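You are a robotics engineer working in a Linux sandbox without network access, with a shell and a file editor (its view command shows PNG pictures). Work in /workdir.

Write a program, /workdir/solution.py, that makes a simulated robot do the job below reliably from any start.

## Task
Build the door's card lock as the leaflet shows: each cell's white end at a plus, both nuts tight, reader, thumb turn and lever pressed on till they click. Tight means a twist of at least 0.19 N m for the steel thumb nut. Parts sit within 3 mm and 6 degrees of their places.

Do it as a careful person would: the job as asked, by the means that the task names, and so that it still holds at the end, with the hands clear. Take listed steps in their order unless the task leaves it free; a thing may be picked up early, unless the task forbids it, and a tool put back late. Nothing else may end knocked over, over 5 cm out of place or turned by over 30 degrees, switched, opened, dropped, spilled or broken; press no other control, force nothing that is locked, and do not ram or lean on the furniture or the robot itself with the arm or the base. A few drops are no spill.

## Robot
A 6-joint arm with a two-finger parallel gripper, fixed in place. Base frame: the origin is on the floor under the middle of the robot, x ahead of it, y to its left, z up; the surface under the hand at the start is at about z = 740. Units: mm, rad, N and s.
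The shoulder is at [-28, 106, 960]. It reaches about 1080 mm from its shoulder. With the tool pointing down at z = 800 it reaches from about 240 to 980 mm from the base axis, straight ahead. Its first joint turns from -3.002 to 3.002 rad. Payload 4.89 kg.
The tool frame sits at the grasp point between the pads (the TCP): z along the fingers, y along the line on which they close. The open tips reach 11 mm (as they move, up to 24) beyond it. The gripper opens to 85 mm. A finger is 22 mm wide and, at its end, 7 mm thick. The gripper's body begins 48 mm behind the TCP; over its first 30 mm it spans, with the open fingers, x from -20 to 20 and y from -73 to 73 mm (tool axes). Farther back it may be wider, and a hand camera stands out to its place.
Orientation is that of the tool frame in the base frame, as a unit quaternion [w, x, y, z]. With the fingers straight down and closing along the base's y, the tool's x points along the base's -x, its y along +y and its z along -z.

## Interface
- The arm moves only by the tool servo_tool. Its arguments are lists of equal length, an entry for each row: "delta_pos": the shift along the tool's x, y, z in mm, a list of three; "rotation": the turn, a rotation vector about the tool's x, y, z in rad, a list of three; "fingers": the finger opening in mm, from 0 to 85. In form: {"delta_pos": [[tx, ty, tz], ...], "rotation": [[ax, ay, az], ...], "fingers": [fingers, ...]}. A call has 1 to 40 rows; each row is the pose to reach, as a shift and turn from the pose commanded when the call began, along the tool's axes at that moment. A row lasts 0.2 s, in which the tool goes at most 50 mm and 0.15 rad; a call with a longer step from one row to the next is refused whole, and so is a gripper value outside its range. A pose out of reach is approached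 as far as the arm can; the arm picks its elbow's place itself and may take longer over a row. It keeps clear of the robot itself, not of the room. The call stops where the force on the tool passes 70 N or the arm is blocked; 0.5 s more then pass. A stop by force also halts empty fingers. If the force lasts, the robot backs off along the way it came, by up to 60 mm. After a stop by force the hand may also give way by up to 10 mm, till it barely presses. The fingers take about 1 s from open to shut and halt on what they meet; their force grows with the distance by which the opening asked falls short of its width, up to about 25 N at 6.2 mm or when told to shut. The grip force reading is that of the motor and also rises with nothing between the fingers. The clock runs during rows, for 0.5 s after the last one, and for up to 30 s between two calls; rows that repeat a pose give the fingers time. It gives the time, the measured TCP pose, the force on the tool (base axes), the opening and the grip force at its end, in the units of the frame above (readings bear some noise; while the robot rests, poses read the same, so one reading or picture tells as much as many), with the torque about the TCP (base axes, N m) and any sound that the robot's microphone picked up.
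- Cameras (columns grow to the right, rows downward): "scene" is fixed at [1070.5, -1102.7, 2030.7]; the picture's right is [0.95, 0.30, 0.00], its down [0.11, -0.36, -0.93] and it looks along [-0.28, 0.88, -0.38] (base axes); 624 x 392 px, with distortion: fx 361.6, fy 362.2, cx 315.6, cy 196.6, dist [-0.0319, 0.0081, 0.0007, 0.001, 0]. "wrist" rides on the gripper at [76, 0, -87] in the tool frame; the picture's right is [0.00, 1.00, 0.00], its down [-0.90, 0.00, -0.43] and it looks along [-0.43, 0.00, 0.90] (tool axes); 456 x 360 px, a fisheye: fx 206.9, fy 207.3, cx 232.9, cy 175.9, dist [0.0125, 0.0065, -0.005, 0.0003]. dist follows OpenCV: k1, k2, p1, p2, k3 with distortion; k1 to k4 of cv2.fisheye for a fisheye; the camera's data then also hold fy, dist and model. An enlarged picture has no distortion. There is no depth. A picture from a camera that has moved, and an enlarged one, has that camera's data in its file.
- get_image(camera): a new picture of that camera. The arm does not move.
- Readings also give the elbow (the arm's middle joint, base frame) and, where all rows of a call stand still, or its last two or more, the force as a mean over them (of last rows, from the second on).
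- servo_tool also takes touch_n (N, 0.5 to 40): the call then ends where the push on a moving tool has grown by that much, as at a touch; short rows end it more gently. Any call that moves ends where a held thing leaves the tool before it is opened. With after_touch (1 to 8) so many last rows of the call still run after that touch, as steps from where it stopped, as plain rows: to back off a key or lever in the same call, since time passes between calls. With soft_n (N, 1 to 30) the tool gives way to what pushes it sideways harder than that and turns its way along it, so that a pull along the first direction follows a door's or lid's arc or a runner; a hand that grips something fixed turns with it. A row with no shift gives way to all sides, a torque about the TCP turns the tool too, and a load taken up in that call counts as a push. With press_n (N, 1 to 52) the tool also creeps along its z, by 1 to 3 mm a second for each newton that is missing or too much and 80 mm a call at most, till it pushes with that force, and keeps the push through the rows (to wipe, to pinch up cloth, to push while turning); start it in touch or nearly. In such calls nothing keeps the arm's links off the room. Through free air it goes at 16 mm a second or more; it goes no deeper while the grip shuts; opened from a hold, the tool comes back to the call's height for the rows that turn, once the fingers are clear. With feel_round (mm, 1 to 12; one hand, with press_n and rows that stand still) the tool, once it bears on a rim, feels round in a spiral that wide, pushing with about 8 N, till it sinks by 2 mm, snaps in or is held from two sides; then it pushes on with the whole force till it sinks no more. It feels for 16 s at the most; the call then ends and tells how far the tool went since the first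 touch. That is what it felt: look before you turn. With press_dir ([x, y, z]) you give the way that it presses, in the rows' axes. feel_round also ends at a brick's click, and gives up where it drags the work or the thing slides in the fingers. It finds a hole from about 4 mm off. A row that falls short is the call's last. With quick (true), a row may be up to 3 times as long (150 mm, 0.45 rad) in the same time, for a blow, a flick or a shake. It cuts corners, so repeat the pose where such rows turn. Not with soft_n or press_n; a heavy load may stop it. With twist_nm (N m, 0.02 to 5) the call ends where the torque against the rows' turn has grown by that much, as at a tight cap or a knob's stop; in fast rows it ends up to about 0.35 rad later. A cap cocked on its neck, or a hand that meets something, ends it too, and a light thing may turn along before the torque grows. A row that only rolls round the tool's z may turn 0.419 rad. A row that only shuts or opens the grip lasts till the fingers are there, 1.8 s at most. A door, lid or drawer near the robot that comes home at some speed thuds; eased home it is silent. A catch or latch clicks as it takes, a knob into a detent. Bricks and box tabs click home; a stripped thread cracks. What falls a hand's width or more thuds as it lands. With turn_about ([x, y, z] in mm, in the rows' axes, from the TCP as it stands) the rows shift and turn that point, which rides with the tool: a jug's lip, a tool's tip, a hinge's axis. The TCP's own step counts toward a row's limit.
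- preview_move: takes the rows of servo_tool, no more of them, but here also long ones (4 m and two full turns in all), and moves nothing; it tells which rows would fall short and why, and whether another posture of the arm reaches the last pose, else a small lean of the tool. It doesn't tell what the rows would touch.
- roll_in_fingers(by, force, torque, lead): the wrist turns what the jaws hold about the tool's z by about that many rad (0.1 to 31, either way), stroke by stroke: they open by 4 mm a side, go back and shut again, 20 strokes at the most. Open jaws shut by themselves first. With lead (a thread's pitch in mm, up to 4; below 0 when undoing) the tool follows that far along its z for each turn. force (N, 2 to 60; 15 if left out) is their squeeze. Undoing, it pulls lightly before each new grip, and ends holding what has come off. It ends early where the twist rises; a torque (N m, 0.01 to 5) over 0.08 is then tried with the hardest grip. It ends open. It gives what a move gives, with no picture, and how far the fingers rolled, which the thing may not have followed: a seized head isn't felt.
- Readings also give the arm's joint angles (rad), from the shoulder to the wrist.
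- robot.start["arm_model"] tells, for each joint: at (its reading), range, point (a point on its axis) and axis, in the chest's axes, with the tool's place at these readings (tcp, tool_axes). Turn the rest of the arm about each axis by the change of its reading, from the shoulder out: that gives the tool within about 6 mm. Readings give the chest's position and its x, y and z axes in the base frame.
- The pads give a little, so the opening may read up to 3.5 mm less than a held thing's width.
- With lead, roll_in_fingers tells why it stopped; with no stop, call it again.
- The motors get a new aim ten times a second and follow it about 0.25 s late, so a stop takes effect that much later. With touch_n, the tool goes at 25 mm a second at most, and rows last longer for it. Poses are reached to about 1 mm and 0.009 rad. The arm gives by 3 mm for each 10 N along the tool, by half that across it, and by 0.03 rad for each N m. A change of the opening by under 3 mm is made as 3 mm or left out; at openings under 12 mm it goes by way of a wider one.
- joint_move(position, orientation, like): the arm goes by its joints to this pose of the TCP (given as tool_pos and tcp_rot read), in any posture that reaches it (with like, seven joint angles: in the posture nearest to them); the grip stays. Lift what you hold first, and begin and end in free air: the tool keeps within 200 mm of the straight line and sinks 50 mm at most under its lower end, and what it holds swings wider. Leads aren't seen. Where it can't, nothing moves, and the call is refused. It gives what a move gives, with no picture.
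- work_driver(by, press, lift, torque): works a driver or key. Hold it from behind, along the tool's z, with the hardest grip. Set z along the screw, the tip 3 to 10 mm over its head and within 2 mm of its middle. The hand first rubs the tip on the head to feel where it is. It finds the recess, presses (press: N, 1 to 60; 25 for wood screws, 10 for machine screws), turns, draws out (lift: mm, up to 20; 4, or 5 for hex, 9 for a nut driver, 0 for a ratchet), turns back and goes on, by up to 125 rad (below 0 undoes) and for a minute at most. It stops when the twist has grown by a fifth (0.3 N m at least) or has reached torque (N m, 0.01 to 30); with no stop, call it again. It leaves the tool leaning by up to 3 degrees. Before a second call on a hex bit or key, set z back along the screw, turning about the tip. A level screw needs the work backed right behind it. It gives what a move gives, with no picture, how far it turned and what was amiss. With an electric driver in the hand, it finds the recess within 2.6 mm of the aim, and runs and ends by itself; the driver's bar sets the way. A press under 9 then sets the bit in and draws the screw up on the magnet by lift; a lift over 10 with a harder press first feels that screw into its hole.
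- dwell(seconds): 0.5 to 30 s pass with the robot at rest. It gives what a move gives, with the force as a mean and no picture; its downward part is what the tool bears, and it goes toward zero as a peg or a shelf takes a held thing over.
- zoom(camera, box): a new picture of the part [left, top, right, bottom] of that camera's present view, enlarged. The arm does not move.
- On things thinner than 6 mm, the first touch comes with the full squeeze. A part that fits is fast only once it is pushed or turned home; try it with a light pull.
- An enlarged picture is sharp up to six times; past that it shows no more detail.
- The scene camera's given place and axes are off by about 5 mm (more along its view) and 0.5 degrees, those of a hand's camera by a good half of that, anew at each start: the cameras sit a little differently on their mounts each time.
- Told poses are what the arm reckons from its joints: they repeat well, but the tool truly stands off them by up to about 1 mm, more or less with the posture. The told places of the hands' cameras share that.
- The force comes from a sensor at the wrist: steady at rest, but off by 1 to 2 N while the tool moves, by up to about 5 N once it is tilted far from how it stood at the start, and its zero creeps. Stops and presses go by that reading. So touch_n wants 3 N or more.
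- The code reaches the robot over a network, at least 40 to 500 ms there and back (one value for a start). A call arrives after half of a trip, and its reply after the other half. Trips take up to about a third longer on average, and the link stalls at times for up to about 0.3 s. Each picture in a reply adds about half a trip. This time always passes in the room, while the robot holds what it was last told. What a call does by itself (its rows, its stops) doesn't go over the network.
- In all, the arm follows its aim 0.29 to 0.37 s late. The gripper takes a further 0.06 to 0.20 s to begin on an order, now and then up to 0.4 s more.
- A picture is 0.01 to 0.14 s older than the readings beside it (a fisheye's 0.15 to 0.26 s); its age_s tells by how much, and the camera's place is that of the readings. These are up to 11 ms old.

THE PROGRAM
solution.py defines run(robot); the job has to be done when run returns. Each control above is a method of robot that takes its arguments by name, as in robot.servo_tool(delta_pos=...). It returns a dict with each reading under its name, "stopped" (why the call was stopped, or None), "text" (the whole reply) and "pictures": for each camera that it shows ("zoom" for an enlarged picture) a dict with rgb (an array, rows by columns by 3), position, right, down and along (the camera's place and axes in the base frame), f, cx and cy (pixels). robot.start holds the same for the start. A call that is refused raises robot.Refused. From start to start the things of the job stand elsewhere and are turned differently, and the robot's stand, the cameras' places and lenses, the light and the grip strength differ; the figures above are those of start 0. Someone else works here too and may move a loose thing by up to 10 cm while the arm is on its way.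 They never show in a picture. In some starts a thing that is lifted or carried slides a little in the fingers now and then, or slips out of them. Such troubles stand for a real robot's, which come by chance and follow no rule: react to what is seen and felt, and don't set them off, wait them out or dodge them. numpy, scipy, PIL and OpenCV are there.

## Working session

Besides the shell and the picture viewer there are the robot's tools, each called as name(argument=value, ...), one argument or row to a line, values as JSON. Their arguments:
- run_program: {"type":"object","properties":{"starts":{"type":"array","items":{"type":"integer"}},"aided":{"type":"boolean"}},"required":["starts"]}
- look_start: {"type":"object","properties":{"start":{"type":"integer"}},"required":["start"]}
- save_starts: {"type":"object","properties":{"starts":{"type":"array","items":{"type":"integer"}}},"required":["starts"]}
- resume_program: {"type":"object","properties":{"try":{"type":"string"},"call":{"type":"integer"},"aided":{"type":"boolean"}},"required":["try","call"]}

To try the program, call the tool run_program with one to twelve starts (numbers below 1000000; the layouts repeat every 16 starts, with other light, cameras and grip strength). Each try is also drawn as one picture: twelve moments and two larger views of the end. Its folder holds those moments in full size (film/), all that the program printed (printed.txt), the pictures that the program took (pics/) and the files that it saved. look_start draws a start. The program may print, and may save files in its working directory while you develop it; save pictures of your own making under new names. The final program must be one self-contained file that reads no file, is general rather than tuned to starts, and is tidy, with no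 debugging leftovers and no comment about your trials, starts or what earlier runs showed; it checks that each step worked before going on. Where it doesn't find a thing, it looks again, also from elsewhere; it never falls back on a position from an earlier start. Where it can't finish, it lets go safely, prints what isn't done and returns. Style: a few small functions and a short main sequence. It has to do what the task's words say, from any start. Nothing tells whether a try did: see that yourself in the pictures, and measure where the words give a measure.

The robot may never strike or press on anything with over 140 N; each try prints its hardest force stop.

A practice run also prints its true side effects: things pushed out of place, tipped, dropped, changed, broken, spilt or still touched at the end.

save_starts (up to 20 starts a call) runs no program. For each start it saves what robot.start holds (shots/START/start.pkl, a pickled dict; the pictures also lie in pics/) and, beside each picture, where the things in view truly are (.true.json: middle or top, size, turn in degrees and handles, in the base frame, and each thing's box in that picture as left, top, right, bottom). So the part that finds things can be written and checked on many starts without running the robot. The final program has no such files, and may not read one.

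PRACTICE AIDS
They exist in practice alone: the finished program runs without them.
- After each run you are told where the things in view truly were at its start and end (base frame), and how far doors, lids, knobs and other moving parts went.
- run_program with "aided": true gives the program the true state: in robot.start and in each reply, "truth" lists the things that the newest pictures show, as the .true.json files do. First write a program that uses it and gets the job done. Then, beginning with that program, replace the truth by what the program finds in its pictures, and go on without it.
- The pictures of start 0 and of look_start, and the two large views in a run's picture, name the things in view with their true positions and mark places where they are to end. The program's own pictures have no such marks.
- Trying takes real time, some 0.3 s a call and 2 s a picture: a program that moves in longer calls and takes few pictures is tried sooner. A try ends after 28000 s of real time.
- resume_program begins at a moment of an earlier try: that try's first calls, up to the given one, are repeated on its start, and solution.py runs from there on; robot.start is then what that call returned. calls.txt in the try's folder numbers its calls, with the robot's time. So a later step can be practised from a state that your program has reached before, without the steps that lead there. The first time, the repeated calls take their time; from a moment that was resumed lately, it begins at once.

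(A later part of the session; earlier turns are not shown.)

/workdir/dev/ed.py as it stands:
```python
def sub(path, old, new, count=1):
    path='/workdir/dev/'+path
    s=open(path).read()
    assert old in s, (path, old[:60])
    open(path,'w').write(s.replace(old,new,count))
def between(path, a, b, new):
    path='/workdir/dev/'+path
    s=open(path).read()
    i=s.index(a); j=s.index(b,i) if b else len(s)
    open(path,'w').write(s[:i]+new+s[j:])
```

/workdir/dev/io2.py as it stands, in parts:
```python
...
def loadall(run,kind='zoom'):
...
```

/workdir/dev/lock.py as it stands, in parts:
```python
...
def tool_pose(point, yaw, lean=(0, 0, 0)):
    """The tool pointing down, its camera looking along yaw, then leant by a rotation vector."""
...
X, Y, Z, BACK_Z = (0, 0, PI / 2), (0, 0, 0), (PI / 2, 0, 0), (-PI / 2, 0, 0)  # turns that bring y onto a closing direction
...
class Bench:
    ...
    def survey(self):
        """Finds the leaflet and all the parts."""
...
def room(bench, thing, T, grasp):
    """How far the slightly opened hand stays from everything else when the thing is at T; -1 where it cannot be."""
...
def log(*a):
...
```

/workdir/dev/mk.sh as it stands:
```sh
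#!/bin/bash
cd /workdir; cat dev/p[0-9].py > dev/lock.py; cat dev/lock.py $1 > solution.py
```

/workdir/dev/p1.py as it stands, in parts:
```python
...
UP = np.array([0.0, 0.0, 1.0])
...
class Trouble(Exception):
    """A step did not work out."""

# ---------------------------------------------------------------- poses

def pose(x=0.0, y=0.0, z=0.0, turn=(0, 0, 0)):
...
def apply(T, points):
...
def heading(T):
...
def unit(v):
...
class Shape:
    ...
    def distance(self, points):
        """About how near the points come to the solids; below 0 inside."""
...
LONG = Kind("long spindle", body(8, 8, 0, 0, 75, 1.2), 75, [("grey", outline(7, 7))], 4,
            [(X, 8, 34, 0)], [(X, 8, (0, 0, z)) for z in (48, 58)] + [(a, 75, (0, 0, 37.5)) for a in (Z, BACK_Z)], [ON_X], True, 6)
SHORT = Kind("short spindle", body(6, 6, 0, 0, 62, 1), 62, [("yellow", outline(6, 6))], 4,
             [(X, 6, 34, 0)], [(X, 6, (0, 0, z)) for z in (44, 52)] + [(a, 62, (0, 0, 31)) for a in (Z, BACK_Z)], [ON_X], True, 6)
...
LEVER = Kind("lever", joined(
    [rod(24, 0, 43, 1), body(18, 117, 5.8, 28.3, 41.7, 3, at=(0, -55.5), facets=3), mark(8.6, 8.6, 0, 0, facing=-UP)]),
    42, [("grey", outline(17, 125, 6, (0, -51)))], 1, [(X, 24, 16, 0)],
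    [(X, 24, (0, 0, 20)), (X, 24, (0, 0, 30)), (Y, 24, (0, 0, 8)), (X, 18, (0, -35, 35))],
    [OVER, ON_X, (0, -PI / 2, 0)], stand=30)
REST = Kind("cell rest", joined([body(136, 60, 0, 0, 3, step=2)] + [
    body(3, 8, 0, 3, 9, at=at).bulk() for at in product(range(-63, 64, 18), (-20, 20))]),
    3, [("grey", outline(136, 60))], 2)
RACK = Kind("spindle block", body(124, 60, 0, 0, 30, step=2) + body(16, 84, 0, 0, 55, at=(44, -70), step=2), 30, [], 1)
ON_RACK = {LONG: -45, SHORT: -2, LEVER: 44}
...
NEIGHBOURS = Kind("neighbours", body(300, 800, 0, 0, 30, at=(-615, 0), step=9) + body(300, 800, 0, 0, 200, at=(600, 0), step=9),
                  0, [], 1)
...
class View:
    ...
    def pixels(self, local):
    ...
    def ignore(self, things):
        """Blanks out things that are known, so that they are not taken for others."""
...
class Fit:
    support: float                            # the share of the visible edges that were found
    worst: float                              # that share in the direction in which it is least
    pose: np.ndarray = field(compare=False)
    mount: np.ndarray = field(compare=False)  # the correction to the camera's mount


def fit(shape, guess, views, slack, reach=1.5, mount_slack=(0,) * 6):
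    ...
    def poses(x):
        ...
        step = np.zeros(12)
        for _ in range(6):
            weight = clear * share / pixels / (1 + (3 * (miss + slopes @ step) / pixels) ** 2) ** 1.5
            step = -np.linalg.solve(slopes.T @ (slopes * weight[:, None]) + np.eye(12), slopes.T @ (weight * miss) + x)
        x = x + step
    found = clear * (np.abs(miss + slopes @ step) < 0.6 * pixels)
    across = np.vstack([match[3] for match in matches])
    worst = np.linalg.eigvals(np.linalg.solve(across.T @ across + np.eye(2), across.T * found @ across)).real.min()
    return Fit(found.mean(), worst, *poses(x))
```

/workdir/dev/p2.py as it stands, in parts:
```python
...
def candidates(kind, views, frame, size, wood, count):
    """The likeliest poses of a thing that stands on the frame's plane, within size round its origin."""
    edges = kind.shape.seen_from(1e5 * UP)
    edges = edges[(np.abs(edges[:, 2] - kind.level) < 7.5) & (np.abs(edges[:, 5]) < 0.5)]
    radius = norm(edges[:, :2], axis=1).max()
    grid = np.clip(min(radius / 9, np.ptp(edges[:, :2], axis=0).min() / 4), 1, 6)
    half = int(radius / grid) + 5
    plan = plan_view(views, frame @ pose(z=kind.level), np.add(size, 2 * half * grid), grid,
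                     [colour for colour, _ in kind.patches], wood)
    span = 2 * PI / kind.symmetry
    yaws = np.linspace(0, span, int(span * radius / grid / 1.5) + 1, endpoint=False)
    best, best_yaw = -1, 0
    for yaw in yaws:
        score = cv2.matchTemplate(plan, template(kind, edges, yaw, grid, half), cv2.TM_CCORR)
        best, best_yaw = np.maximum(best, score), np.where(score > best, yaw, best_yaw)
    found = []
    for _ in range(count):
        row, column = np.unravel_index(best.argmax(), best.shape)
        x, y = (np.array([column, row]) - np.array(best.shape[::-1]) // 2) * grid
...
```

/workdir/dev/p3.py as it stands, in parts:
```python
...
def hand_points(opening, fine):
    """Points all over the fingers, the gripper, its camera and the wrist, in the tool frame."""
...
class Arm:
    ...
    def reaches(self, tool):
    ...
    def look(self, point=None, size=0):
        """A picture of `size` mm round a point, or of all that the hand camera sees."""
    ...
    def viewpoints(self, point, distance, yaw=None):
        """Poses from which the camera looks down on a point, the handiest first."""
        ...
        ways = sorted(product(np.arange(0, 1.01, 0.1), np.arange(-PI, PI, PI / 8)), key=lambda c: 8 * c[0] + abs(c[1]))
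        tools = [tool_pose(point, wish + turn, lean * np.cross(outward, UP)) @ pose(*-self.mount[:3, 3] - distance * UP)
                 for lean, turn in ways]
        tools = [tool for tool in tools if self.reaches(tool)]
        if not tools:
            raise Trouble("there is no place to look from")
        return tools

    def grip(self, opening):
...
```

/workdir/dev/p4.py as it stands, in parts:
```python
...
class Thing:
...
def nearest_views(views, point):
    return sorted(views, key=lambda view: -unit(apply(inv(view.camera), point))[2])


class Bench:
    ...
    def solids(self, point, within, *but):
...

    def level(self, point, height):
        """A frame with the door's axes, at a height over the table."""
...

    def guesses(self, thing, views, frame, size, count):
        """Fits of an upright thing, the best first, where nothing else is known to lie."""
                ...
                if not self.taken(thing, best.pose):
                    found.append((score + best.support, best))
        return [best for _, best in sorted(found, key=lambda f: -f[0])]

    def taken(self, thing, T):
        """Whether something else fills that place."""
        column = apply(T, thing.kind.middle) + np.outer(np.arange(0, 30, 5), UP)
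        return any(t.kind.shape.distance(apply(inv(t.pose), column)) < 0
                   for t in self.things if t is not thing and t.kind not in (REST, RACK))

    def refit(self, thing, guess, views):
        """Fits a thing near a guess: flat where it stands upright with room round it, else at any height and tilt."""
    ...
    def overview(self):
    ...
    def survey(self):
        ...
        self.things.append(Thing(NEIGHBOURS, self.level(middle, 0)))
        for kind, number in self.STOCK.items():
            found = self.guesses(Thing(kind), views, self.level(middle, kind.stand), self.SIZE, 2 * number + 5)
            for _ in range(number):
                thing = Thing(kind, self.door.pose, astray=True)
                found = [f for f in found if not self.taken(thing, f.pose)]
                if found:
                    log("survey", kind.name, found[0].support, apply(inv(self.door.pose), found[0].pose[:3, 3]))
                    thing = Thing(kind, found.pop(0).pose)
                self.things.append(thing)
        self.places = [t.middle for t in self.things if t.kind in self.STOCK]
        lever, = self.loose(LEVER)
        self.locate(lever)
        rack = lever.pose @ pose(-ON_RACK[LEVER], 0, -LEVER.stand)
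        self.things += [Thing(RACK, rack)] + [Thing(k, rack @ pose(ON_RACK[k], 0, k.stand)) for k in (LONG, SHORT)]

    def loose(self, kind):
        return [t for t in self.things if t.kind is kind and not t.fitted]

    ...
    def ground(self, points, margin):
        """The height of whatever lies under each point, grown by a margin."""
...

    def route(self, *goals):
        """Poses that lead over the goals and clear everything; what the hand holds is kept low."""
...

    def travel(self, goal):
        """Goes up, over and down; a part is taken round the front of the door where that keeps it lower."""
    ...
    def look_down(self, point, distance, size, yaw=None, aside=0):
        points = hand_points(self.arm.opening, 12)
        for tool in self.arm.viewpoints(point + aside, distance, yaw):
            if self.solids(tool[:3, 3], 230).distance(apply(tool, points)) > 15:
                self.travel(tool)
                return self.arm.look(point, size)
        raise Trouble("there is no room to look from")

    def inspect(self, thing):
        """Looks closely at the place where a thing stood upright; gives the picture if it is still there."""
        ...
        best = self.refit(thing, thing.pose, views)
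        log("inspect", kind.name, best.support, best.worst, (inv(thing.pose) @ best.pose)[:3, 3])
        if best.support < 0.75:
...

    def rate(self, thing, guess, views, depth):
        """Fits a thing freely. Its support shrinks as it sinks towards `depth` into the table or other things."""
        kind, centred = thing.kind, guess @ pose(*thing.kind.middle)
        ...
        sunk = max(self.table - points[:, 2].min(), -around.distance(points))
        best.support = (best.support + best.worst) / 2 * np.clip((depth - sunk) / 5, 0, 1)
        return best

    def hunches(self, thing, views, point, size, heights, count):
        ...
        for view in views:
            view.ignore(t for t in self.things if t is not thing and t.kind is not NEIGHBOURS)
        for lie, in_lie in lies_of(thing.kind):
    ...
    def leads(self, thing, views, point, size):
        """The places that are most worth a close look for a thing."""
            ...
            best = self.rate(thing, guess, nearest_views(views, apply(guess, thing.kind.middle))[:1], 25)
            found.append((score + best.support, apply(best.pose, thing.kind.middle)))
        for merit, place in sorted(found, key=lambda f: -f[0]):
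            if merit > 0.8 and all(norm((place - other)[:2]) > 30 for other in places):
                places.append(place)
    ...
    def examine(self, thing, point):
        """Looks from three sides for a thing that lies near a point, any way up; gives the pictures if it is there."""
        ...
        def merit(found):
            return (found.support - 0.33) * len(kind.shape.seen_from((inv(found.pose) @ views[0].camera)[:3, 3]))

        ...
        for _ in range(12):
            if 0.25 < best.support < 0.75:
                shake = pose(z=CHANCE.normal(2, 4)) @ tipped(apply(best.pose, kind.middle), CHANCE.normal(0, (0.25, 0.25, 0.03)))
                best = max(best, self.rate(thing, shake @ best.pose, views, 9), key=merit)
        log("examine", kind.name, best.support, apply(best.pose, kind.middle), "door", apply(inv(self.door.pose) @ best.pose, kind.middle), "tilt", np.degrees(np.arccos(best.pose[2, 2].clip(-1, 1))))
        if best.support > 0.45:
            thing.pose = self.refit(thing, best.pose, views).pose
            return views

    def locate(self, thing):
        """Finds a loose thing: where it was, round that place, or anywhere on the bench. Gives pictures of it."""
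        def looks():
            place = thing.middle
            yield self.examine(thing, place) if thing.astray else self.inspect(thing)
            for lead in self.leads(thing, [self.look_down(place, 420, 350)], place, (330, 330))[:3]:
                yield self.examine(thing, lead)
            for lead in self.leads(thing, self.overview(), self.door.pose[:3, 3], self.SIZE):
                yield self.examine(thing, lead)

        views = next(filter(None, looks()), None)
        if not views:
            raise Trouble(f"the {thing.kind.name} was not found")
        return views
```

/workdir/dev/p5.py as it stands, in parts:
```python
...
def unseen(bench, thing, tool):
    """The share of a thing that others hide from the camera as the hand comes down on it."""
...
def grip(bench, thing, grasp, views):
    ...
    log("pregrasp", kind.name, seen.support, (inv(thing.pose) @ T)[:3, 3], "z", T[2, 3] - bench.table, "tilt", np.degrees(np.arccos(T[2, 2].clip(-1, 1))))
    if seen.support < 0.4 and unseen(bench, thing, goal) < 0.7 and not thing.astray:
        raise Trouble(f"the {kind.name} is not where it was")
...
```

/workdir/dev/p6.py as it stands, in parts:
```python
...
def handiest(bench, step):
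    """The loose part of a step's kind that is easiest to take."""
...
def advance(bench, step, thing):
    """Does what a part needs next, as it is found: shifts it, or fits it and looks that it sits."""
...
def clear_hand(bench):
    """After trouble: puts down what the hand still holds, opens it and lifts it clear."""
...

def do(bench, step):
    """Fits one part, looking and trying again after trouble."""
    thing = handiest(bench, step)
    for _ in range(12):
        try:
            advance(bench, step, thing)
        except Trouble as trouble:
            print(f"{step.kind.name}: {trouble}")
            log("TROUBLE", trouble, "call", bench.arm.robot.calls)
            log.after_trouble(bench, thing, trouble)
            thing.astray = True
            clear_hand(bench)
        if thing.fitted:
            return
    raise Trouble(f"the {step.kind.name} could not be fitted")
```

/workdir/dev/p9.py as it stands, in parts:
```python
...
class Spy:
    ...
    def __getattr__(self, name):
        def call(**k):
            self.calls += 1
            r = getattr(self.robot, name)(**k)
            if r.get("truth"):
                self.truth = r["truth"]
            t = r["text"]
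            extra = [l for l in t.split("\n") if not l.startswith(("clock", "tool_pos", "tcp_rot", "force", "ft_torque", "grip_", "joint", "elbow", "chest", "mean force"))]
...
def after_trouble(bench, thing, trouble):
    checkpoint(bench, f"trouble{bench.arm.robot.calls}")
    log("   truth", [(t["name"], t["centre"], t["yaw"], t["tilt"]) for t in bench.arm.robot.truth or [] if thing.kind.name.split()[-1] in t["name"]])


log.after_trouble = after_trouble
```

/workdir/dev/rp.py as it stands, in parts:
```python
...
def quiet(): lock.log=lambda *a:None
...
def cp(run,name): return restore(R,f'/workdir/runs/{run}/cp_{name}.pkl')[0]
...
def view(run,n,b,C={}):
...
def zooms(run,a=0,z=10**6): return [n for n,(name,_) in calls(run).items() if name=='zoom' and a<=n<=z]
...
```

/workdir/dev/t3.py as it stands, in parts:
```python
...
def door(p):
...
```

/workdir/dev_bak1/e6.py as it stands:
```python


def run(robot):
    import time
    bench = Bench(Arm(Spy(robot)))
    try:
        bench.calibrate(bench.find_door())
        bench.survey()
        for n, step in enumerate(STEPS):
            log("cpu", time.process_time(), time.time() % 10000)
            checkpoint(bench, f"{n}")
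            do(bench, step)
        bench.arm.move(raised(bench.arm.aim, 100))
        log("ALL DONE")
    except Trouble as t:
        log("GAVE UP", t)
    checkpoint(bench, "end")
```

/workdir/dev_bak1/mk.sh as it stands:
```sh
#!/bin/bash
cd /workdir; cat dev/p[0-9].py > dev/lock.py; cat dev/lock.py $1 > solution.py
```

```bash
cd /workdir/dev; python - <<'EOF'
from ed import *
sub('p1.py','''    support: float                            # the share of the visible edges that were found
    worst: float                              # that share in the direction in which it is least
''','''    sure: float                               # midway between the support and its least in any one direction
    support: float                            # the share of the visible edges that were found
''')
sub('p1.py','return Fit(found.mean(), worst, *poses(x))','return Fit((found.mean() + worst) / 2, found.mean(), *poses(x))')
sub('p4.py','''    return sorted(views, key=lambda view: -unit(apply(inv(view.camera), point))[2])
''','''    return sorted(views, key=lambda view: norm(view.pixels(apply(inv(view.camera), [point])) / view.rgb.shape[1::-1] - 0.5))
''')
sub('p4.py','found.append((score + best.support, best))\n        return [best for','found.append((score + best.sure, best))\n        return [best for')
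sub('p4.py','''        return any(t.kind.shape.distance(apply(inv(t.pose), column)) < 0
                   for t in self.things if t is not thing and t.kind not in (REST, RACK))
''','''        return any(t.kind.shape.distance(apply(inv(t.pose), column)) < 0
                   for t in self.known(thing) if t.kind is not (RACK if thing.kind.stand else REST))
''')
sub('p4.py','''    def level(self''','''    def known(self, but):
        return [t for t in self.things if t is not but and not t.astray]

    def level(self''')
between('p4.py','        for kind, number in self.STOCK.items():','    def loose(','''        for kind, number in self.STOCK.items():
            found = self.guesses(Thing(kind), views, self.level(middle, kind.stand), self.SIZE, 2 * number + 5)
            for _ in range(number):
                thing = Thing(kind, self.door.pose, astray=True)
                found = [f for f in found if not self.taken(thing, f.pose)]
                if found:
                    log("survey", kind.name, found[0].sure, apply(inv(self.door.pose), found[0].pose[:3, 3]))
                    thing = Thing(kind, found[0].pose, astray=found.pop(0).sure < 0.4)
                self.things.append(thing)
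            if kind is LEVER:
                self.locate(thing)
                rack = thing.pose @ pose(-ON_RACK[LEVER], 0, -LEVER.stand)
                self.things += [Thing(RACK, rack)] + [Thing(k, rack @ pose(ON_RACK[k], 0, k.stand)) for k in (LONG, SHORT)]
        self.places = [t.middle for t in self.known(None) if t.kind in self.STOCK]

''')
between('p4.py','        log("inspect"','    def rate(','''        log("inspect", kind.name, best.sure, best.support, (inv(thing.pose) @ best.pose)[:3, 3])
        if best.sure < 0.7:
            frame = self.level(middle, thing.pose[2, 3] - self.table)
            best = max([best] + self.guesses(thing, views, frame, (50, 50), 3)[:1])
            log("   again", best.sure, best.support, (inv(thing.pose) @ best.pose)[:3, 3])
        if best.sure > 0.55:
            thing.pose = best.pose
            return views

''')
sub('p4.py','Its support shrinks as it sinks','It is less sure as it sinks')
sub('p4.py','best.support = (best.support + best.worst) / 2 * np.clip((depth - sunk) / 5, 0, 1)','best.sure *= np.clip((depth - sunk) / 5, 0, 1)')
sub('p4.py','view.ignore(t for t in self.things if t is not thing and t.kind is not NEIGHBOURS)','view.ignore(t for t in self.known(thing) if t.kind is not NEIGHBOURS)')
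sub('p4.py','found.append((score + best.support, apply(','found.append((score + best.sure, apply(')
sub('p4.py','return (found.support - 0.33)','return (found.sure - 0.33)')
sub('p4.py','if 0.25 < best.support < 0.75:','if 0.25 < best.sure < 0.75:')
sub('p4.py','log("examine", kind.name, best.support,','log("examine", kind.name, best.sure,')
sub('p4.py','''        if best.support > 0.45:
            thing.pose = self.refit(thing, best.pose, views).pose
''','''        if best.sure > 0.45:
            thing.pose, thing.astray = self.refit(thing, best.pose, views).pose, False
''')
sub('p5.py','if seen.support < 0.4 and unseen(bench, thing, goal) < 0.7 and not thing.astray:','if seen.support < 0.4 * (1 - unseen(bench, thing, goal)):')
EOF
grep -n "astray" p*.py; cat t7.py | head -30; ls ../runs/012_start1/ ../runs/024_start3 | head -30
```

```text
p4.py:10:    astray: bool = False  # it may lie anywhere and any way up
p4.py:39:        return [t for t in self.things if t is not but and not t.astray]
p4.py:137:                thing = Thing(kind, self.door.pose, astray=True)
p4.py:141:                    thing = Thing(kind, found[0].pose, astray=found.pop(0).sure < 0.4)
p4.py:272:            thing.pose, thing.astray = self.refit(thing, best.pose, views).pose, False
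p4.py:279:            yield self.examine(thing, place) if thing.astray else self.inspect(thing)
p6.py:10:    thing.pose, thing.astray = seat, True
p6.py:145:            thing.astray = True
p9.py:31:                     things=[(K[id(t.kind)], t.pose, t.fitted, t.astray) for t in bench.things], held=bench.things.index(bench.held) if bench.held else None,
import sys,time; sys.path.insert(0,'/workdir/dev')
from lock import *; from io2 import *
import pickle,json,glob
np.set_printoptions(precision=2,suppress=True,linewidth=200)
def setup(s):
    run=f'012_start{s}' if s else '011_start0'; d=pickle.load(open(f'runs/{run}/data.pkl','rb'))
    P=loadall(run); V=[View(p) for p in P[-14:-8]]
    g=d['door'].copy(); g[2,3]=790
    door,sup,m=fit(DOOR.shape,g,V,(6,6,.01,.001,.001,.02),14,(3,3,5,.004,.004,.004))
    return door,[View(p,m) for p in P[-8:]],d,sup
if __name__=='__main__':
  ims=[]
  for s in range(9):
    door,S,d,sup=setup(s)
    out=[]
    for t in d['truth'].values():
        if t['name'] in('leaflet','cell rest','spindle block'):
            out.append((t['name'],apply(inv(door),t['centre']).round().tolist()[:2],round(np.degrees(wrap(np.radians(t['yaw'])-turn_of(door)[2])))))
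    print(s,round(sup,2),sorted(out))
    if s in (0,3,4,8):
        pts=np.stack([*np.meshgrid(np.arange(-650,650,1.5),np.arange(330,-420,-1.5))],2); sh=pts.shape[:2]
        pts=apply(door,np.c_[pts.reshape(-1,2),np.full(sh[0]*sh[1],-45)]); tot=0;W=1e-6
        for v in S:
            l=apply(inv(v.camera),pts); ok=v.shows(l).reshape(sh); uv=np.clip(v.pixels(l),-9,999).reshape(*sh,2).astype(np.float32)
            w=cv2.distanceTransform(ok.astype(np.uint8),cv2.DIST_L1,3)[...,None].astype(float)**4
            tot=tot+w*cv2.remap(v.rgb,uv,None,cv2.INTER_LINEAR); W=W+w
        ims.append((tot/W).astype(np.uint8))
  save('m.png',tile(ims,2))
../runs/012_start1/:
calls.txt
data.pkl
film
film.png
pics
printed.txt
solution.py

../runs/024_start3:
calls.txt
case0.pkl
case1.pkl
case11.pkl
case12.pkl
case14.pkl
case2.pkl
case3.pkl
case4.pkl
case5.pkl
case6.pkl
case7.pkl
case8.pkl
cp_0.pkl
film
film.png
log.txt
pics
printed.txt
solution.py
```

```bash
cd /workdir/dev; cat > t22.py <<'EOF'
from rp import *
import pickle,cProfile,pstats
quiet()
for run in sys.argv[1:]:
    src={'028_start4':'023_start4','028_start5':'023_start5'}.get(run,run)
    b=cp(src,0); 
    if src.startswith('023'): P=loadall(src); Z=zooms(src,0,60)
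    else: Z=zooms(src,0,60)
    V=[view(src,n,b) for n in Z[7:15]]
    old=[(t.kind,t.pose) for t in b.things]
    b.things=b.things[:1]; b.overview=lambda:V; b.locate=lambda t:None
    out=[]; lock.log=lambda *a: out.append(f'{a[1]} {a[2]:.2f} {a[3][:2].round()}')
    t0=time.process_time()
    pr=cProfile.Profile(); pr.enable(); b.survey(); pr.disable()
    print(run,round(time.process_time()-t0),' | '.join(out),flush=True)
pstats.Stats(pr).sort_stats('tottime').print_stats(8)
EOF
bash mk.sh dev/e6.py; OMP_NUM_THREADS=1 python t22.py 028_start0 028_start1 028_start4 028_start5 | cut -c1-900
```

```text
Still running in the background as job /tmp/bash_jobs.1000/7850b4d035fa (pid 5275).
```

```bash
sleep 20; cat /tmp/bash_jobs.1000/7850b4d035fa/stdout /tmp/bash_jobs.1000/7850b4d035fa/stderr; top -bn1 | head -15
```

```text
top - 15:39:42 up  5:32,  0 users,  load average: 1.00, 0.92, 0.72
Tasks: 83 total, 2 running, 81 sleep, 0 d-sleep, 0 stopped, 0 zombie
%Cpu(s): 48.9 us,  4.4 sy,  0.0 ni, 44.4 id,  0.0 wa,  0.0 hi,  0.0 si,  2.2 st 
MiB Mem :   3984.7 total,   3425.7 free,    515.4 used,    266.4 buff/cache     
MiB Swap:      0.0 total,      0.0 free,      0.0 used.   3469.3 avail Mem 

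  PID USER      PR  NI    VIRT    RES    SHR S  %CPU  %MEM     TIME+ COMMAND
 5281 agent     20   0  625140 253060  51992 R 102.4   6.2  10:05.41 python3.13
  435 root      20   0   21552  16000   5616 S   4.9   0.4   1:55.44 python3.13
    1 root      10 -10   62628  11656   9300 S   0.0   0.3   0:49.47 process_a+
    2 root      20   0       0      0      0 S   0.0   0.0   0:00.05 kthreadd
    3 root      20   0       0      0      0 S   0.0   0.0   0:00.00 pool_work+
    4 root       0 -20       0      0      0 I   0.0   0.0   0:00.00 kworker/R+
    5 root       0 -20       0      0      0 I   0.0   0.0   0:00.00 kworker/R+
    6 root       0 -20       0      0      0 I   0.0   0.0   0:00.00 kworker/R+
```

```bash
cat /tmp/bash_jobs.1000/7850b4d035fa/stdout /tmp/bash_jobs.1000/7850b4d035fa/stderr
```

```text
028_start0 224 lock cover 0.75 [ -39. -249.] | card reader 0.96 [ 324. -243.] | cell holder 0.95 [-312. -195.] | cell rest 0.73 [-283.   18.] | lever 0.77 [334.  45.] | spring cassette 0.96 [ 327. -125.] | circuit board 0.96 [-302. -271.] | clutch motor 0.82 [ 133. -126.] | nylon bush 0.87 [-107.  -96.] | thumb nut 0.79 [ -53. -137.] | thumb nut 0.80 [-220.  -65.] | thumb turn 0.69 [  33. -169.] | cell 0.98 [-236.  137.] | cell 0.90 [-362.  -43.] | cell 0.89 [-427.   28.] | cell 0.88 [-206.   10.]
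028_start1 197 lock cover 0.79 [  95. -228.] | card reader 0.94 [ 344. -178.] | cell holder 0.67 [-236. -119.] | cell rest 0.95 [-301.   -3.] | lever 0.55 [308.  18.] | spring cassette 0.97 [311. 118.] | circuit board 0.97 [-234. -246.] | clutch motor 0.81 [ 360. -270.] | nylon bush 0.97 [85. 77.] | thumb nut 0.82 [ -20. -146.] | thumb nut 0.85 [-145.  -89.] | thumb turn 0.65 [  90. -130.] | cell 0.77 [-155.   87.] | cell 0.73 [-250.   67.] | cell 0.66 [-370.   87.] | cell 0.60 [-267.  209.]
028_start4 211 lock cover 0.95 [  -5. -198.] | card reader 0.85 [ 270. -224.] | cell holder 0.63 [-338. -221.] | cell rest 0.70 [-282.  -35.] | lever 0.65 [331.  50.] | spring cassette 0.92 [  36. -109.] | circuit board 0.94 [-226. -190.] | clutch motor 0.71 [ 292. -117.] | nylon bush 0.85 [  97. -281.] | thumb nut 0.94 [-155. -125.] | thumb nut 0.86 [-104. -118.] | thumb turn 0.62 [ 179. -115.] | cell 0.77 [-400.   42.] | cell 0.72 [-304.  157.] | cell 0.66 [-262.   51.] | cell 0.81 [-227.  -32.]
028_start5 192 lock cover 1.00 [ -24. -228.] | card reader 0.98 [ 309. -225.] | cell holder 0.86 [-281.  146.] | cell rest 0.93 [-281.   10.] | lever 0.71 [300.  36.] | spring cassette 0.96 [326. 121.] | circuit board 0.95 [-196.  -91.] | clutch motor 0.67 [ 143. -119.] | nylon bush 1.00 [ 296. -121.] | thumb nut 0.85 [-103. -103.] | thumb nut 0.82 [ 72. -76.] | thumb turn 0.64 [  77. -139.] | cell 0.84 [-421.   81.] | cell 0.83 [-196.   21.] | cell 0.82 [-246. -165.] | cell 0.88 [-296.    9.]
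         1139176 function calls (1139144 primitive calls) in 191.366 seconds

   Ordered by: internal time
   List reduced from 243 to 8 due to restriction <8>

   ncalls  tottime  percall  cumtime  percall filename:lineno(function)
     1241  166.252    0.134  166.252    0.134 {matchTemplate}
    84721    5.632    0.000    5.632    0.000 {method 'reduce' of 'numpy.ufunc' objects}
    27610    3.317    0.000    5.879    0.000 /workdir/dev/lock.py:106(spans)
    10951    2.323    0.000    2.339    0.000 /workdir/dev/lock.py:363(lens_pixels)
     1241    1.898    0.002    3.305    0.003 /workdir/dev/lock.py:471(template)
    14099    1.417    0.000    1.428    0.000 /workdir/dev/lock.py:38(apply)
       13    1.291    0.099    9.274    0.713 /workdir/dev/lock.py:445(plan_view)
      994    0.957    0.001    2.028    0.002 /workdir/dev/lock.py:336(nearest_edges)
```

```bash
cd /workdir/dev; python - <<'EOF'
from ed import *
sub('p2.py','grid = np.clip(min(radius / 9, np.ptp(edges[:, :2], axis=0).min() / 4), 1, 6)','grid = np.clip(np.clip(np.ptp(edges[:, :2], axis=0).min() / 4, radius / 45, radius / 9), 1, 6)')
between('p4.py','    def locate(self',None,'''    def locate(self, thing):
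        """Finds a loose thing: where it was, round that place, or anywhere on the bench. Gives pictures of it."""
        def places():
            if thing.astray:
                yield place
            yield from self.leads(thing, [self.look_down(place, 420, 350)], place, (330, 330))[:3]
            yield from self.leads(thing, self.overview(), self.door.pose[:3, 3], self.SIZE)

        place = thing.middle
        views = not thing.astray and self.inspect(thing)
        views = views or next(filter(None, (self.examine(thing, lead) for lead in places())), None)
        if not views:
            for other in self.things:
                other.astray |= other.kind in self.STOCK and not other.fitted
            raise Lost(f"the {thing.kind.name} was not found")
        return views
''')
sub('p1.py','''# ---------------------------------------------------------------- poses''','''class Lost(Trouble):
    """A thing was not found."""


# ---------------------------------------------------------------- poses''')
sub('p4.py','''            if merit > 0.8 and all(norm((place - other)[:2]) > 30 for other in places):''','''            if merit > 0.8 and self.in_the_open(place) and all(norm((place - other)[:2]) > 30 for other in places):''')
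sub('p4.py','''    def route(self''','''    def in_the_open(self, point):
        return self.ground(point[None], 0)[0] < self.table + 130 and 300 < norm((point - self.arm.AXIS)[:2]) < 1120

    def route(self''')
sub('p4.py','''        points = hand_points(self.arm.opening, 12)
        for tool in self.arm.viewpoints(point + aside, distance, yaw):
            if self.solids(tool[:3, 3], 230).distance(apply(tool, points)) > 15:
                self.travel(tool)
                return self.arm.look(point, size)
''','''        """Takes a picture of a point from above, or from as near to that as there is room."""
        points, homeward = hand_points(self.arm.opening, 12), unit(self.arm.AXIS - point * [1, 1, 0])
        for retreat in (0, 50, 100, 160):
            for tool in self.arm.viewpoints(point + aside + retreat * homeward, distance, yaw):
                if self.solids(tool[:3, 3], 230).distance(apply(tool, points)) > 15:
                    self.travel(tool)
                    return self.arm.look(point, size)
''')
sub('p3.py','''        tools = [tool for tool in tools if self.reaches(tool)]
        if not tools:
            raise Trouble("there is no place to look from")
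        return tools
''','''        return [tool for tool in tools if self.reaches(tool)]
''')
between('p6.py','def do(',None,'''def do(bench, step):
    """Fits one part, looking and trying again after trouble."""
    thing, searches = handiest(bench, step), 0
    for _ in range(12):
        try:
            advance(bench, step, thing)
        except Trouble as trouble:
            print(f"{step.kind.name}: {trouble}")
            log("TROUBLE", trouble, "call", bench.arm.robot.calls)
            log.after_trouble(bench, thing, trouble)
            thing.astray, searches = True, searches + isinstance(trouble, Lost)
            clear_hand(bench)
        if thing.fitted:
            return
        if searches == 3:
            break
    raise Trouble(f"the {step.kind.name} could not be fitted")
''')
sub('p9.py','''log.after_trouble = after_trouble''','''log.after_trouble = after_trouble
import time as _time
T0 = _time.time()


class DevAbort(Exception):
    pass''')
sub('p9.py','''            self.calls += 1
''','''            self.calls += 1
            if _time.time() - T0 > 1000:
                log("GAVE UP: dev time limit")
                raise DevAbort()
''')
sub('p9.py','''                self.truth = r["truth"]
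''','''                self.truth = r["truth"]
''')
sub('p9.py','''[(t["name"], t["centre"], t["yaw"], t["tilt"]) for t in bench.arm.robot.truth or [] if thing.kind.name.split()[-1] in t["name"]])''','''[(apply(inv(bench.door.pose), t["centre"]).round().tolist(), round(t["yaw"] - np.degrees(heading(bench.door.pose))), t["tilt"]) for t in bench.arm.robot.truth or [] if thing.kind.name.split()[-1] in t["name"] and "holder" not in t["name"].replace(thing.kind.name, "") and "rest" not in t["name"]])''')
EOF
grep -n "viewpoints" p*.py
bash mk.sh dev/e6.py; OMP_NUM_THREADS=1 python t22.py 028_start4 | cut -c1-900
```

```text
p3.py:121:    def viewpoints(self, point, distance, yaw=None):
p4.py:81:            arm.move(arm.viewpoints(ahead[:3, 3], 400, bearing + swing)[0])
p4.py:87:                arm.move(arm.viewpoints(guess[:3, 3], 400)[0])
p4.py:111:            arm.move(arm.viewpoints(apply(door, [u, 0, 0]), distance, facing + turn)[0])
p4.py:124:            self.travel(self.arm.viewpoints(point, 430, facing)[0])
p4.py:208:            for tool in self.arm.viewpoints(point + aside + retreat * homeward, distance, yaw):
028_start4 42 lock cover 0.95 [  -5. -198.] | card reader 0.85 [ 270. -224.] | cell holder 0.63 [-338. -221.] | cell rest 0.70 [-282.  -35.] | lever 0.65 [331.  50.] | spring cassette 0.92 [  36. -109.] | circuit board 0.94 [-226. -190.] | clutch motor 0.71 [ 292. -117.] | nylon bush 0.85 [  97. -281.] | thumb nut 0.94 [-155. -125.] | thumb nut 0.86 [-104. -118.] | thumb turn 0.62 [ 179. -115.] | cell 0.77 [-400.   42.] | cell 0.72 [-304.  157.] | cell 0.66 [-262.   51.] | cell 0.81 [-227.  -32.]
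         1098927 function calls (1098895 primitive calls) in 42.012 seconds

   Ordered by: internal time
   List reduced from 243 to 8 due to restriction <8>

   ncalls  tottime  percall  cumtime  percall filename:lineno(function)
      562   25.055    0.045   25.055    0.045 {matchTemplate}
    81012    4.028    0.000    4.028    0.000 {method 'reduce' of 'numpy.ufunc' objects}
    26197    2.669    0.000    4.888    0.000 /workdir/dev/lock.py:110(spans)
    11183    1.479    0.000    1.493    0.000 /workdir/dev/lock.py:367(lens_pixels)
    14375    0.954    0.000    0.964    0.000 /workdir/dev/lock.py:42(apply)
     1020    0.897    0.001    1.910    0.002 /workdir/dev/lock.py:340(nearest_edges)
       13    0.883    0.068    5.911    0.455 /workdir/dev/lock.py:449(plan_view)
     4392    0.736    0.000    0.736    0.000 {remap}
```

```bash
cd /workdir/dev; python - <<'EOF'
from ed import *
sub('p3.py','''        return [tool for tool in tools if self.reaches(tool)]
''','''        return filter(self.reaches, tools)

    def viewpoint(self, point, distance, yaw=None):
        for tool in self.viewpoints(point, distance, yaw):
            return tool
        raise Trouble("there is no place to look from")
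''')
sub('p3.py','''        tools = [tool_pose(point, wish + turn, lean * np.cross(outward, UP)) @ pose(*-self.mount[:3, 3] - distance * UP)
                 for lean, turn in ways]
''','''        tools = (tool_pose(point, wish + turn, lean * np.cross(outward, UP)) @ pose(*-self.mount[:3, 3] - distance * UP)
                 for lean, turn in ways)
''')
import re
s=open('p4.py').read()
s=re.sub(r'viewpoints\((.*)\)\[0\]',r'viewpoint(\1)',s)
open('p4.py','w').write(s)
EOF
grep -n "viewpoint" p4.py; bash mk.sh dev/e6.py
```

```text
81:            arm.move(arm.viewpoint(ahead[:3, 3], 400, bearing + swing))
87:                arm.move(arm.viewpoint(guess[:3, 3], 400))
111:            arm.move(arm.viewpoint(apply(door, [u, 0, 0]), distance, facing + turn))
124:            self.travel(self.arm.viewpoint(point, 430, facing))
208:            for tool in self.arm.viewpoints(point + aside + retreat * homeward, distance, yaw):
```

run_program(
  starts=[0,1,4,5],
  aided=true,
)

```text
start 0: the program crashed; ended at 1092 s after 352 calls; force stops 0; side effects: none; picture: runs/029_start0/film.png
truly, at the start (base frame, mm): long spindle middle [839.0, 435.0, 783.0], turned -40.0 degrees; short spindle middle [872.0, 408.0, 777.0], turned -40.0 degrees; spring cassette middle [783.0, 263.0, 746.0], turned -88.0 degrees; clutch motor middle [646.0, 400.0, 750.0], turned -65.0 degrees; circuit board middle [236.0, 605.0, 746.0], turned -135.0 degrees; cell holder middle [282.0, 666.0, 745.0], turned 112.0 degrees; green cell middle [358.0, 904.0, 747.0], turned 16.0 degrees; green cell middle [354.0, 809.0, 747.0], turned 123.0 degrees; green cell middle [570.0, 846.0, 747.0], turned 82.0 degrees; green cell middle [502.0, 734.0, 750.0], turned 111.0 degrees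; lock cover middle [437.0, 435.0, 754.0], turned -43.0 degrees; nylon bush middle [497.0, 591.0, 744.0], turned 138.0 degrees; steel thumb nut middle [438.0, 693.0, 747.0], turned -41.0 degrees; steel thumb nut middle [506.0, 524.0, 747.0], turned -12.0 degrees; card reader middle [698.0, 182.0, 747.0], turned -118.0 degrees; thumb turn middle [544.0, 440.0, 754.0], turned 69.0 degrees
truly, at the end (base frame, mm): long spindle middle [680.0, 544.0, 798.0], turned -45.0 degrees; short spindle middle [715.0, 508.0, 791.0], turned 45.0 degrees; cell holder middle [575.0, 648.0, 788.0], turned -45.0 degrees; green cell middle [569.0, 655.0, 793.0], turned -134.0 degrees; green cell middle [555.0, 667.0, 793.0], turned 45.0 degrees; green cell middle [582.0, 641.0, 793.0], turned 45.0 degrees; green cell middle [594.0, 629.0, 793.0], turned -135.0 degrees; lock cover middle [640.0, 584.0, 795.0], turned -45.0 degrees; nylon bush middle [497.0, 591.0, 744.0], turned 138.0 degrees; steel thumb nut middle [438.0, 693.0, 747.0], turned -41.0 degrees; steel thumb nut middle [537.0, 687.0, 816.0], turned -17.0 degrees; card reader middle [698.0, 182.0, 747.0], turned -118.0 degrees; thumb turn middle [544.0, 440.0, 754.0], turned 69.0 degrees; lever handle middle [875.0, 339.0, 791.0], turned -39.0 degrees; cell rest middle [454.0, 795.0, 744.0], turned -45.0 degrees; leaflet middle [819.0, 691.0, 873.0], turned -42.0 degrees
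clutch motor: the clutch motor is not where it was
cell: stopped in row 13: the held thing left the tool; the commanded pose is now the measured one
thumb nut: stopped in row 14: the held thing left the tool; the commanded pose is now the measured one
Traceback (most recent call last):
  File "solution.py", line 1451, in run
    finish(bench)
    ~~~~~~^^^^^^^
  File "solution.py", line 1438, in finish
    do(bench, step)
    ~~^^^^^^^^^^^^^
  File "solution.py", line 1341, in do
    advance(bench, step, thing)
    ~~~~~~~^^^^^^^^^^^^^^^^^^^^
  File "solution.py", line 1312, in advance
    (step.finish or release)(bench)
    ~~~~~~~~~~~~~~~~~~~~~~~~^^^^^^^
  File "solution.py", line 1224, in tighten
    arm.move(raised(arm.aim, 45), speed=25)
    ~~~~~~~~^^^^^^^^^^^^^^^^^^^^^^^^^^^^^^^
  File "solution.py", line 613, in move
    if self.servo(part + part[-1:] * (1 if rows else 2)):
       ~~~~~~~~~~^^^^^^^^^^^^^^^^^^^^^^^^^^^^^^^^^^^^^^^
  File "solution.py", line 585, in servo
    stopped = self.call("servo_tool", delta_pos=[T[:3, 3].tolist() for T in steps],
  File "solution.py", line 575, in call
    self.state = getattr(self.robot, control)(**arguments)
                 ~~~~~~~~~~~~~~~~~~~~~~~~~~~~^^^^^^^^^^^^^
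  File "solution.py", line 1369, in call
    raise DevAbort()
<run_path>.DevAbort

start 1: the program crashed; ended at 1137 s after 339 calls; force stops 0; side effects: none; picture: runs/029_start1/film.png
truly, at the start (base frame, mm): spring cassette middle [981.0, -301.0, 746.0], turned -25.0 degrees; clutch motor middle [595.0, -348.0, 750.0], turned -160.0 degrees; circuit board middle [618.0, 245.0, 746.0], turned 126.0 degrees; cell holder middle [747.0, 248.0, 745.0], turned -137.0 degrees; green cell middle [1075.0, 277.0, 747.0], turned -175.0 degrees; lock cover middle [636.0, -83.0, 754.0], turned -94.0 degrees; card reader middle [687.0, -332.0, 747.0], turned -126.0 degrees; thumb turn middle [735.0, -79.0, 754.0], turned -95.0 degrees; lever handle middle [832.0, -292.0, 791.0], turned -97.0 degrees
truly, at the end (base frame, mm): cell holder middle [865.0, 102.0, 788.0], turned 90.0 degrees; green cell middle [865.0, 75.0, 793.0], turned 180.0 degrees; lock cover middle [865.0, 10.0, 795.0], turned -90.0 degrees; steel thumb nut middle [729.0, 0.0, 747.0], turned -169.0 degrees; card reader middle [687.0, -332.0, 747.0], turned -126.0 degrees; thumb turn middle [735.0, -79.0, 754.0], turned -95.0 degrees; lever handle middle [832.0, -292.0, 791.0], turned -97.0 degrees; spindle block middle [847.0, -250.0, 767.0], turned -97.0 degrees; leaflet middle [1082.0, -9.0, 873.0], turned -89.0 degrees
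thumb nut: stopped in row 8: the held thing left the tool; the commanded pose is now the measured one
Traceback (most recent call last):
  File "solution.py", line 1451, in run
    finish(bench)
    ~~~~~~^^^^^^^
  File "solution.py", line 1438, in finish
    do(bench, step)
    ~~^^^^^^^^^^^^^
  File "solution.py", line 1341, in do
    advance(bench, step, thing)
    ~~~~~~~^^^^^^^^^^^^^^^^^^^^
  File "solution.py", line 1308, in advance
    grip(bench, thing, grasp, views)
    ~~~~^^^^^^^^^^^^^^^^^^^^^^^^^^^^
  File "solution.py", line 1080, in grip
    width = arm.grip(0)
  File "solution.py", line 647, in grip
    self.servo([self.aim] * 3)
    ~~~~~~~~~~^^^^^^^^^^^^^^^^
  File "solution.py", line 585, in servo
    stopped = self.call("servo_tool", delta_pos=[T[:3, 3].tolist() for T in steps],
  File "solution.py", line 575, in call
    self.state = getattr(self.robot, control)(**arguments)
                 ~~~~~~~~~~~~~~~~~~~~~~~~~~~~^^^^^^^^^^^^^
  File "solution.py", line 1369, in call
    raise DevAbort()
<run_path>.DevAbort

start 4: the program crashed; ended at 921 s after 326 calls; force stops 0; side effects: none; picture: runs/029_start4/film.png
truly, at the start (base frame, mm): long spindle middle [875.0, 405.0, 783.0], turned -38.0 degrees; spring cassette middle [623.0, 446.0, 746.0], turned 161.0 degrees; clutch motor middle [799.0, 259.0, 750.0], turned -82.0 degrees; circuit board middle [381.0, 574.0, 746.0], turned 116.0 degrees; cell holder middle [280.0, 631.0, 745.0], turned 136.0 degrees; green cell middle [422.0, 860.0, 747.0], turned 163.0 degrees; green cell middle [571.0, 874.0, 747.0], turned 148.0 degrees; green cell middle [494.0, 685.0, 751.0], turned 156.0 degrees; green cell middle [526.0, 770.0, 747.0], turned -114.0 degrees; lock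 cover middle [532.0, 412.0, 754.0], turned -44.0 degrees; nylon bush middle [545.0, 281.0, 744.0], turned -169.0 degrees; steel thumb nut middle [477.0, 569.0, 747.0], turned 51.0 degrees; steel thumb nut middle [518.0, 539.0, 747.0], turned 14.0 degrees; card reader middle [708.0, 199.0, 747.0], turned 49.0 degrees; thumb turn middle [722.0, 342.0, 754.0], turned 143.0 degrees; lever handle middle [913.0, 310.0, 791.0], turned -38.0 degrees
truly, at the end (base frame, mm): long spindle middle [715.0, 508.0, 797.0], turned -45.0 degrees; spring cassette middle [715.0, 509.0, 796.0], turned 45.0 degrees; clutch motor middle [684.0, 539.0, 793.0], turned 135.0 degrees; circuit board middle [655.0, 568.0, 799.0], turned -45.0 degrees; cell holder middle [610.0, 613.0, 788.0], turned 135.0 degrees; green cell middle [603.0, 619.0, 793.0], turned -135.0 degrees; green cell middle [385.0, 638.0, 747.0], turned -179.0 degrees; green cell middle [629.0, 594.0, 793.0], turned -135.0 degrees; green cell middle [591.0, 632.0, 793.0], turned 45.0 degrees; lock cover middle [532.0, 412.0, 754.0], turned -44.0 degrees; nylon bush middle [545.0, 281.0, 744.0], turned -169.0 degrees; steel thumb nut middle [477.0, 569.0, 747.0], turned 51.0 degrees; steel thumb nut middle [518.0, 539.0, 747.0], turned 14.0 degrees; card reader middle [708.0, 199.0, 747.0], turned 49.0 degrees; thumb turn middle [722.0, 342.0, 754.0], turned 143.0 degrees; lever handle middle [913.0, 310.0, 791.0], turned -38.0 degrees
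cell: there is no way to take the cell
cell: the cell does not go into its place
Traceback (most recent call last):
  File "solution.py", line 1451, in run
    finish(bench)
    ~~~~~~^^^^^^^
  File "solution.py", line 1438, in finish
    do(bench, step)
    ~~^^^^^^^^^^^^^
  File "solution.py", line 1341, in do
    advance(bench, step, thing)
    ~~~~~~~^^^^^^^^^^^^^^^^^^^^
  File "solution.py", line 1300, in advance
    views, seats = bench.locate(thing), seats_of(bench, step)
                   ~~~~~~~~~~~~^^^^^^^
  File "solution.py", line 943, in locate
    views = not thing.astray and self.inspect(thing)
                                 ~~~~~~~~~~~~^^^^^^^
  File "solution.py", line 871, in inspect
    views = [self.look_down(middle, max(260 + self.table - middle[2], 2 * kind.radius), 2 * kind.radius + 60)]
             ~~~~~~~~~~~~~~^^^^^^^^^^^^^^^^^^^^^^^^^^^^^^^^^^^^^^^^^^^^^^^^^^^^^^^^^^^^^^^^^^^^^^^^^^^^^^^^^^
  File "solution.py", line 864, in look_down
    self.travel(tool)
    ~~~~~~~~~~~^^^^^^
  File "solution.py", line 856, in travel
    self.arm.move(*routes[0], goal, speed=32 if self.held else 48)
    ~~~~~~~~~~~~~^^^^^^^^^^^^^^^^^^^^^^^^^^^^^^^^^^^^^^^^^^^^^^^^^
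  File "solution.py", line 613, in move
    if self.servo(part + part[-1:] * (1 if rows else 2)):
       ~~~~~~~~~~^^^^^^^^^^^^^^^^^^^^^^^^^^^^^^^^^^^^^^^
  File "solution.py", line 585, in servo
    stopped = self.call("servo_tool", delta_pos=[T[:3, 3].tolist() for T in steps],
  File "solution.py", line 575, in call
    self.state = getattr(self.robot, control)(**arguments)
                 ~~~~~~~~~~~~~~~~~~~~~~~~~~~~^^^^^^^^^^^^^
  File "solution.py", line 1369, in call
    raise DevAbort()
<run_path>.DevAbort

start 5: the program crashed; ended at 1062 s after 354 calls; force stops 0; side effects: none; picture: runs/029_start5/film.png
truly, at the start (base frame, mm): spring cassette middle [992.0, 403.0, 746.0], turned 98.0 degrees; clutch motor middle [692.0, 363.0, 750.0], turned 65.0 degrees; circuit board middle [472.0, 623.0, 746.0], turned 40.0 degrees; cell holder middle [581.0, 849.0, 745.0], turned 74.0 degrees; green cell middle [436.0, 903.0, 747.0], turned 139.0 degrees; green cell middle [385.0, 606.0, 747.0], turned -105.0 degrees; green cell middle [552.0, 701.0, 747.0], turned 56.0 degrees; lock cover middle [498.0, 404.0, 754.0], turned -45.0 degrees; nylon bush middle [799.0, 252.0, 744.0], turned -48.0 degrees; steel thumb nut middle [530.0, 549.0, 747.0], turned -90.0 degrees; card reader middle [736.0, 170.0, 747.0], turned 6.0 degrees; thumb turn middle [632.0, 395.0, 754.0], turned -89.0 degrees; lever handle middle [880.0, 323.0, 791.0], turned -41.0 degrees; zero button middle [202.0, 753.0, 751.0], turned -32.0 degrees; one button middle [163.0, 792.0, 751.0], turned -49.0 degrees; five button middle [124.0, 831.0, 751.0], turned -55.0 degrees
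truly, at the end (base frame, mm): long spindle middle [715.0, 509.0, 798.0], turned -45.0 degrees; short spindle middle [750.0, 473.0, 791.0], turned 46.0 degrees; spring cassette middle [716.0, 509.0, 796.0], turned 45.0 degrees; cell holder middle [610.0, 613.0, 788.0], turned -45.0 degrees; green cell middle [629.0, 594.0, 793.0], turned -134.0 degrees; green cell middle [617.0, 606.0, 793.0], turned 45.0 degrees; lock cover middle [675.0, 548.0, 795.0], turned -45.0 degrees; nylon bush middle [799.0, 252.0, 744.0], turned -48.0 degrees; steel thumb nut middle [530.0, 549.0, 747.0], turned -90.0 degrees; steel thumb nut middle [673.0, 443.0, 747.0], turned 32.0 degrees; card reader middle [736.0, 170.0, 747.0], turned 6.0 degrees; thumb turn middle [632.0, 395.0, 754.0], turned -89.0 degrees; lever handle middle [880.0, 323.0, 791.0], turned -41.0 degrees; spindle block middle [853.0, 359.0, 767.0], turned -41.0 degrees; leaflet middle [813.0, 678.0, 873.0], turned -47.0 degrees; body wash bottle middle [965.0, 131.0, 804.0], turned -44.0 degrees
clutch motor: the clutch motor is not where it was
Traceback (most recent call last):
  File "solution.py", line 1451, in run
    finish(bench)
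    ~~~~~~^^^^^^^
  File "solution.py", line 1438, in finish
    do(bench, step)
    ~~^^^^^^^^^^^^^
  File "solution.py", line 1341, in do
    advance(bench, step, thing)
    ~~~~~~~^^^^^^^^^^^^^^^^^^^^
  File "solution.py", line 1300, in advance
    views, seats = bench.locate(thing), seats_of(bench, step)
                   ~~~~~~~~~~~~^^^^^^^
  File "solution.py", line 943, in locate
    views = not thing.astray and self.inspect(thing)
                                 ~~~~~~~~~~~~^^^^^^^
  File "solution.py", line 871, in inspect
    views = [self.look_down(middle, max(260 + self.table - middle[2], 2 * kind.radius), 2 * kind.radius + 60)]
             ~~~~~~~~~~~~~~^^^^^^^^^^^^^^^^^^^^^^^^^^^^^^^^^^^^^^^^^^^^^^^^^^^^^^^^^^^^^^^^^^^^^^^^^^^^^^^^^^
  File "solution.py", line 865, in look_down
    return self.arm.look(point, size)
           ~~~~~~~~~~~~~^^^^^^^^^^^^^
  File "solution.py", line 627, in look
    picture = self.robot.zoom(camera="wrist", box=[*(middle - half).tolist(), *(middle + half).tolist()])["pictures"]["zoom"]
              ~~~~~~~~~~~~~~~^^^^^^^^^^^^^^^^^^^^^^^^^^^^^^^^^^^^^^^^^^^^^^^^^^^^^^^^^^^^^^^^^^^^^^^^^^^^
  File "solution.py", line 1369, in call
    raise DevAbort()
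<run_path>.DevAbort
```

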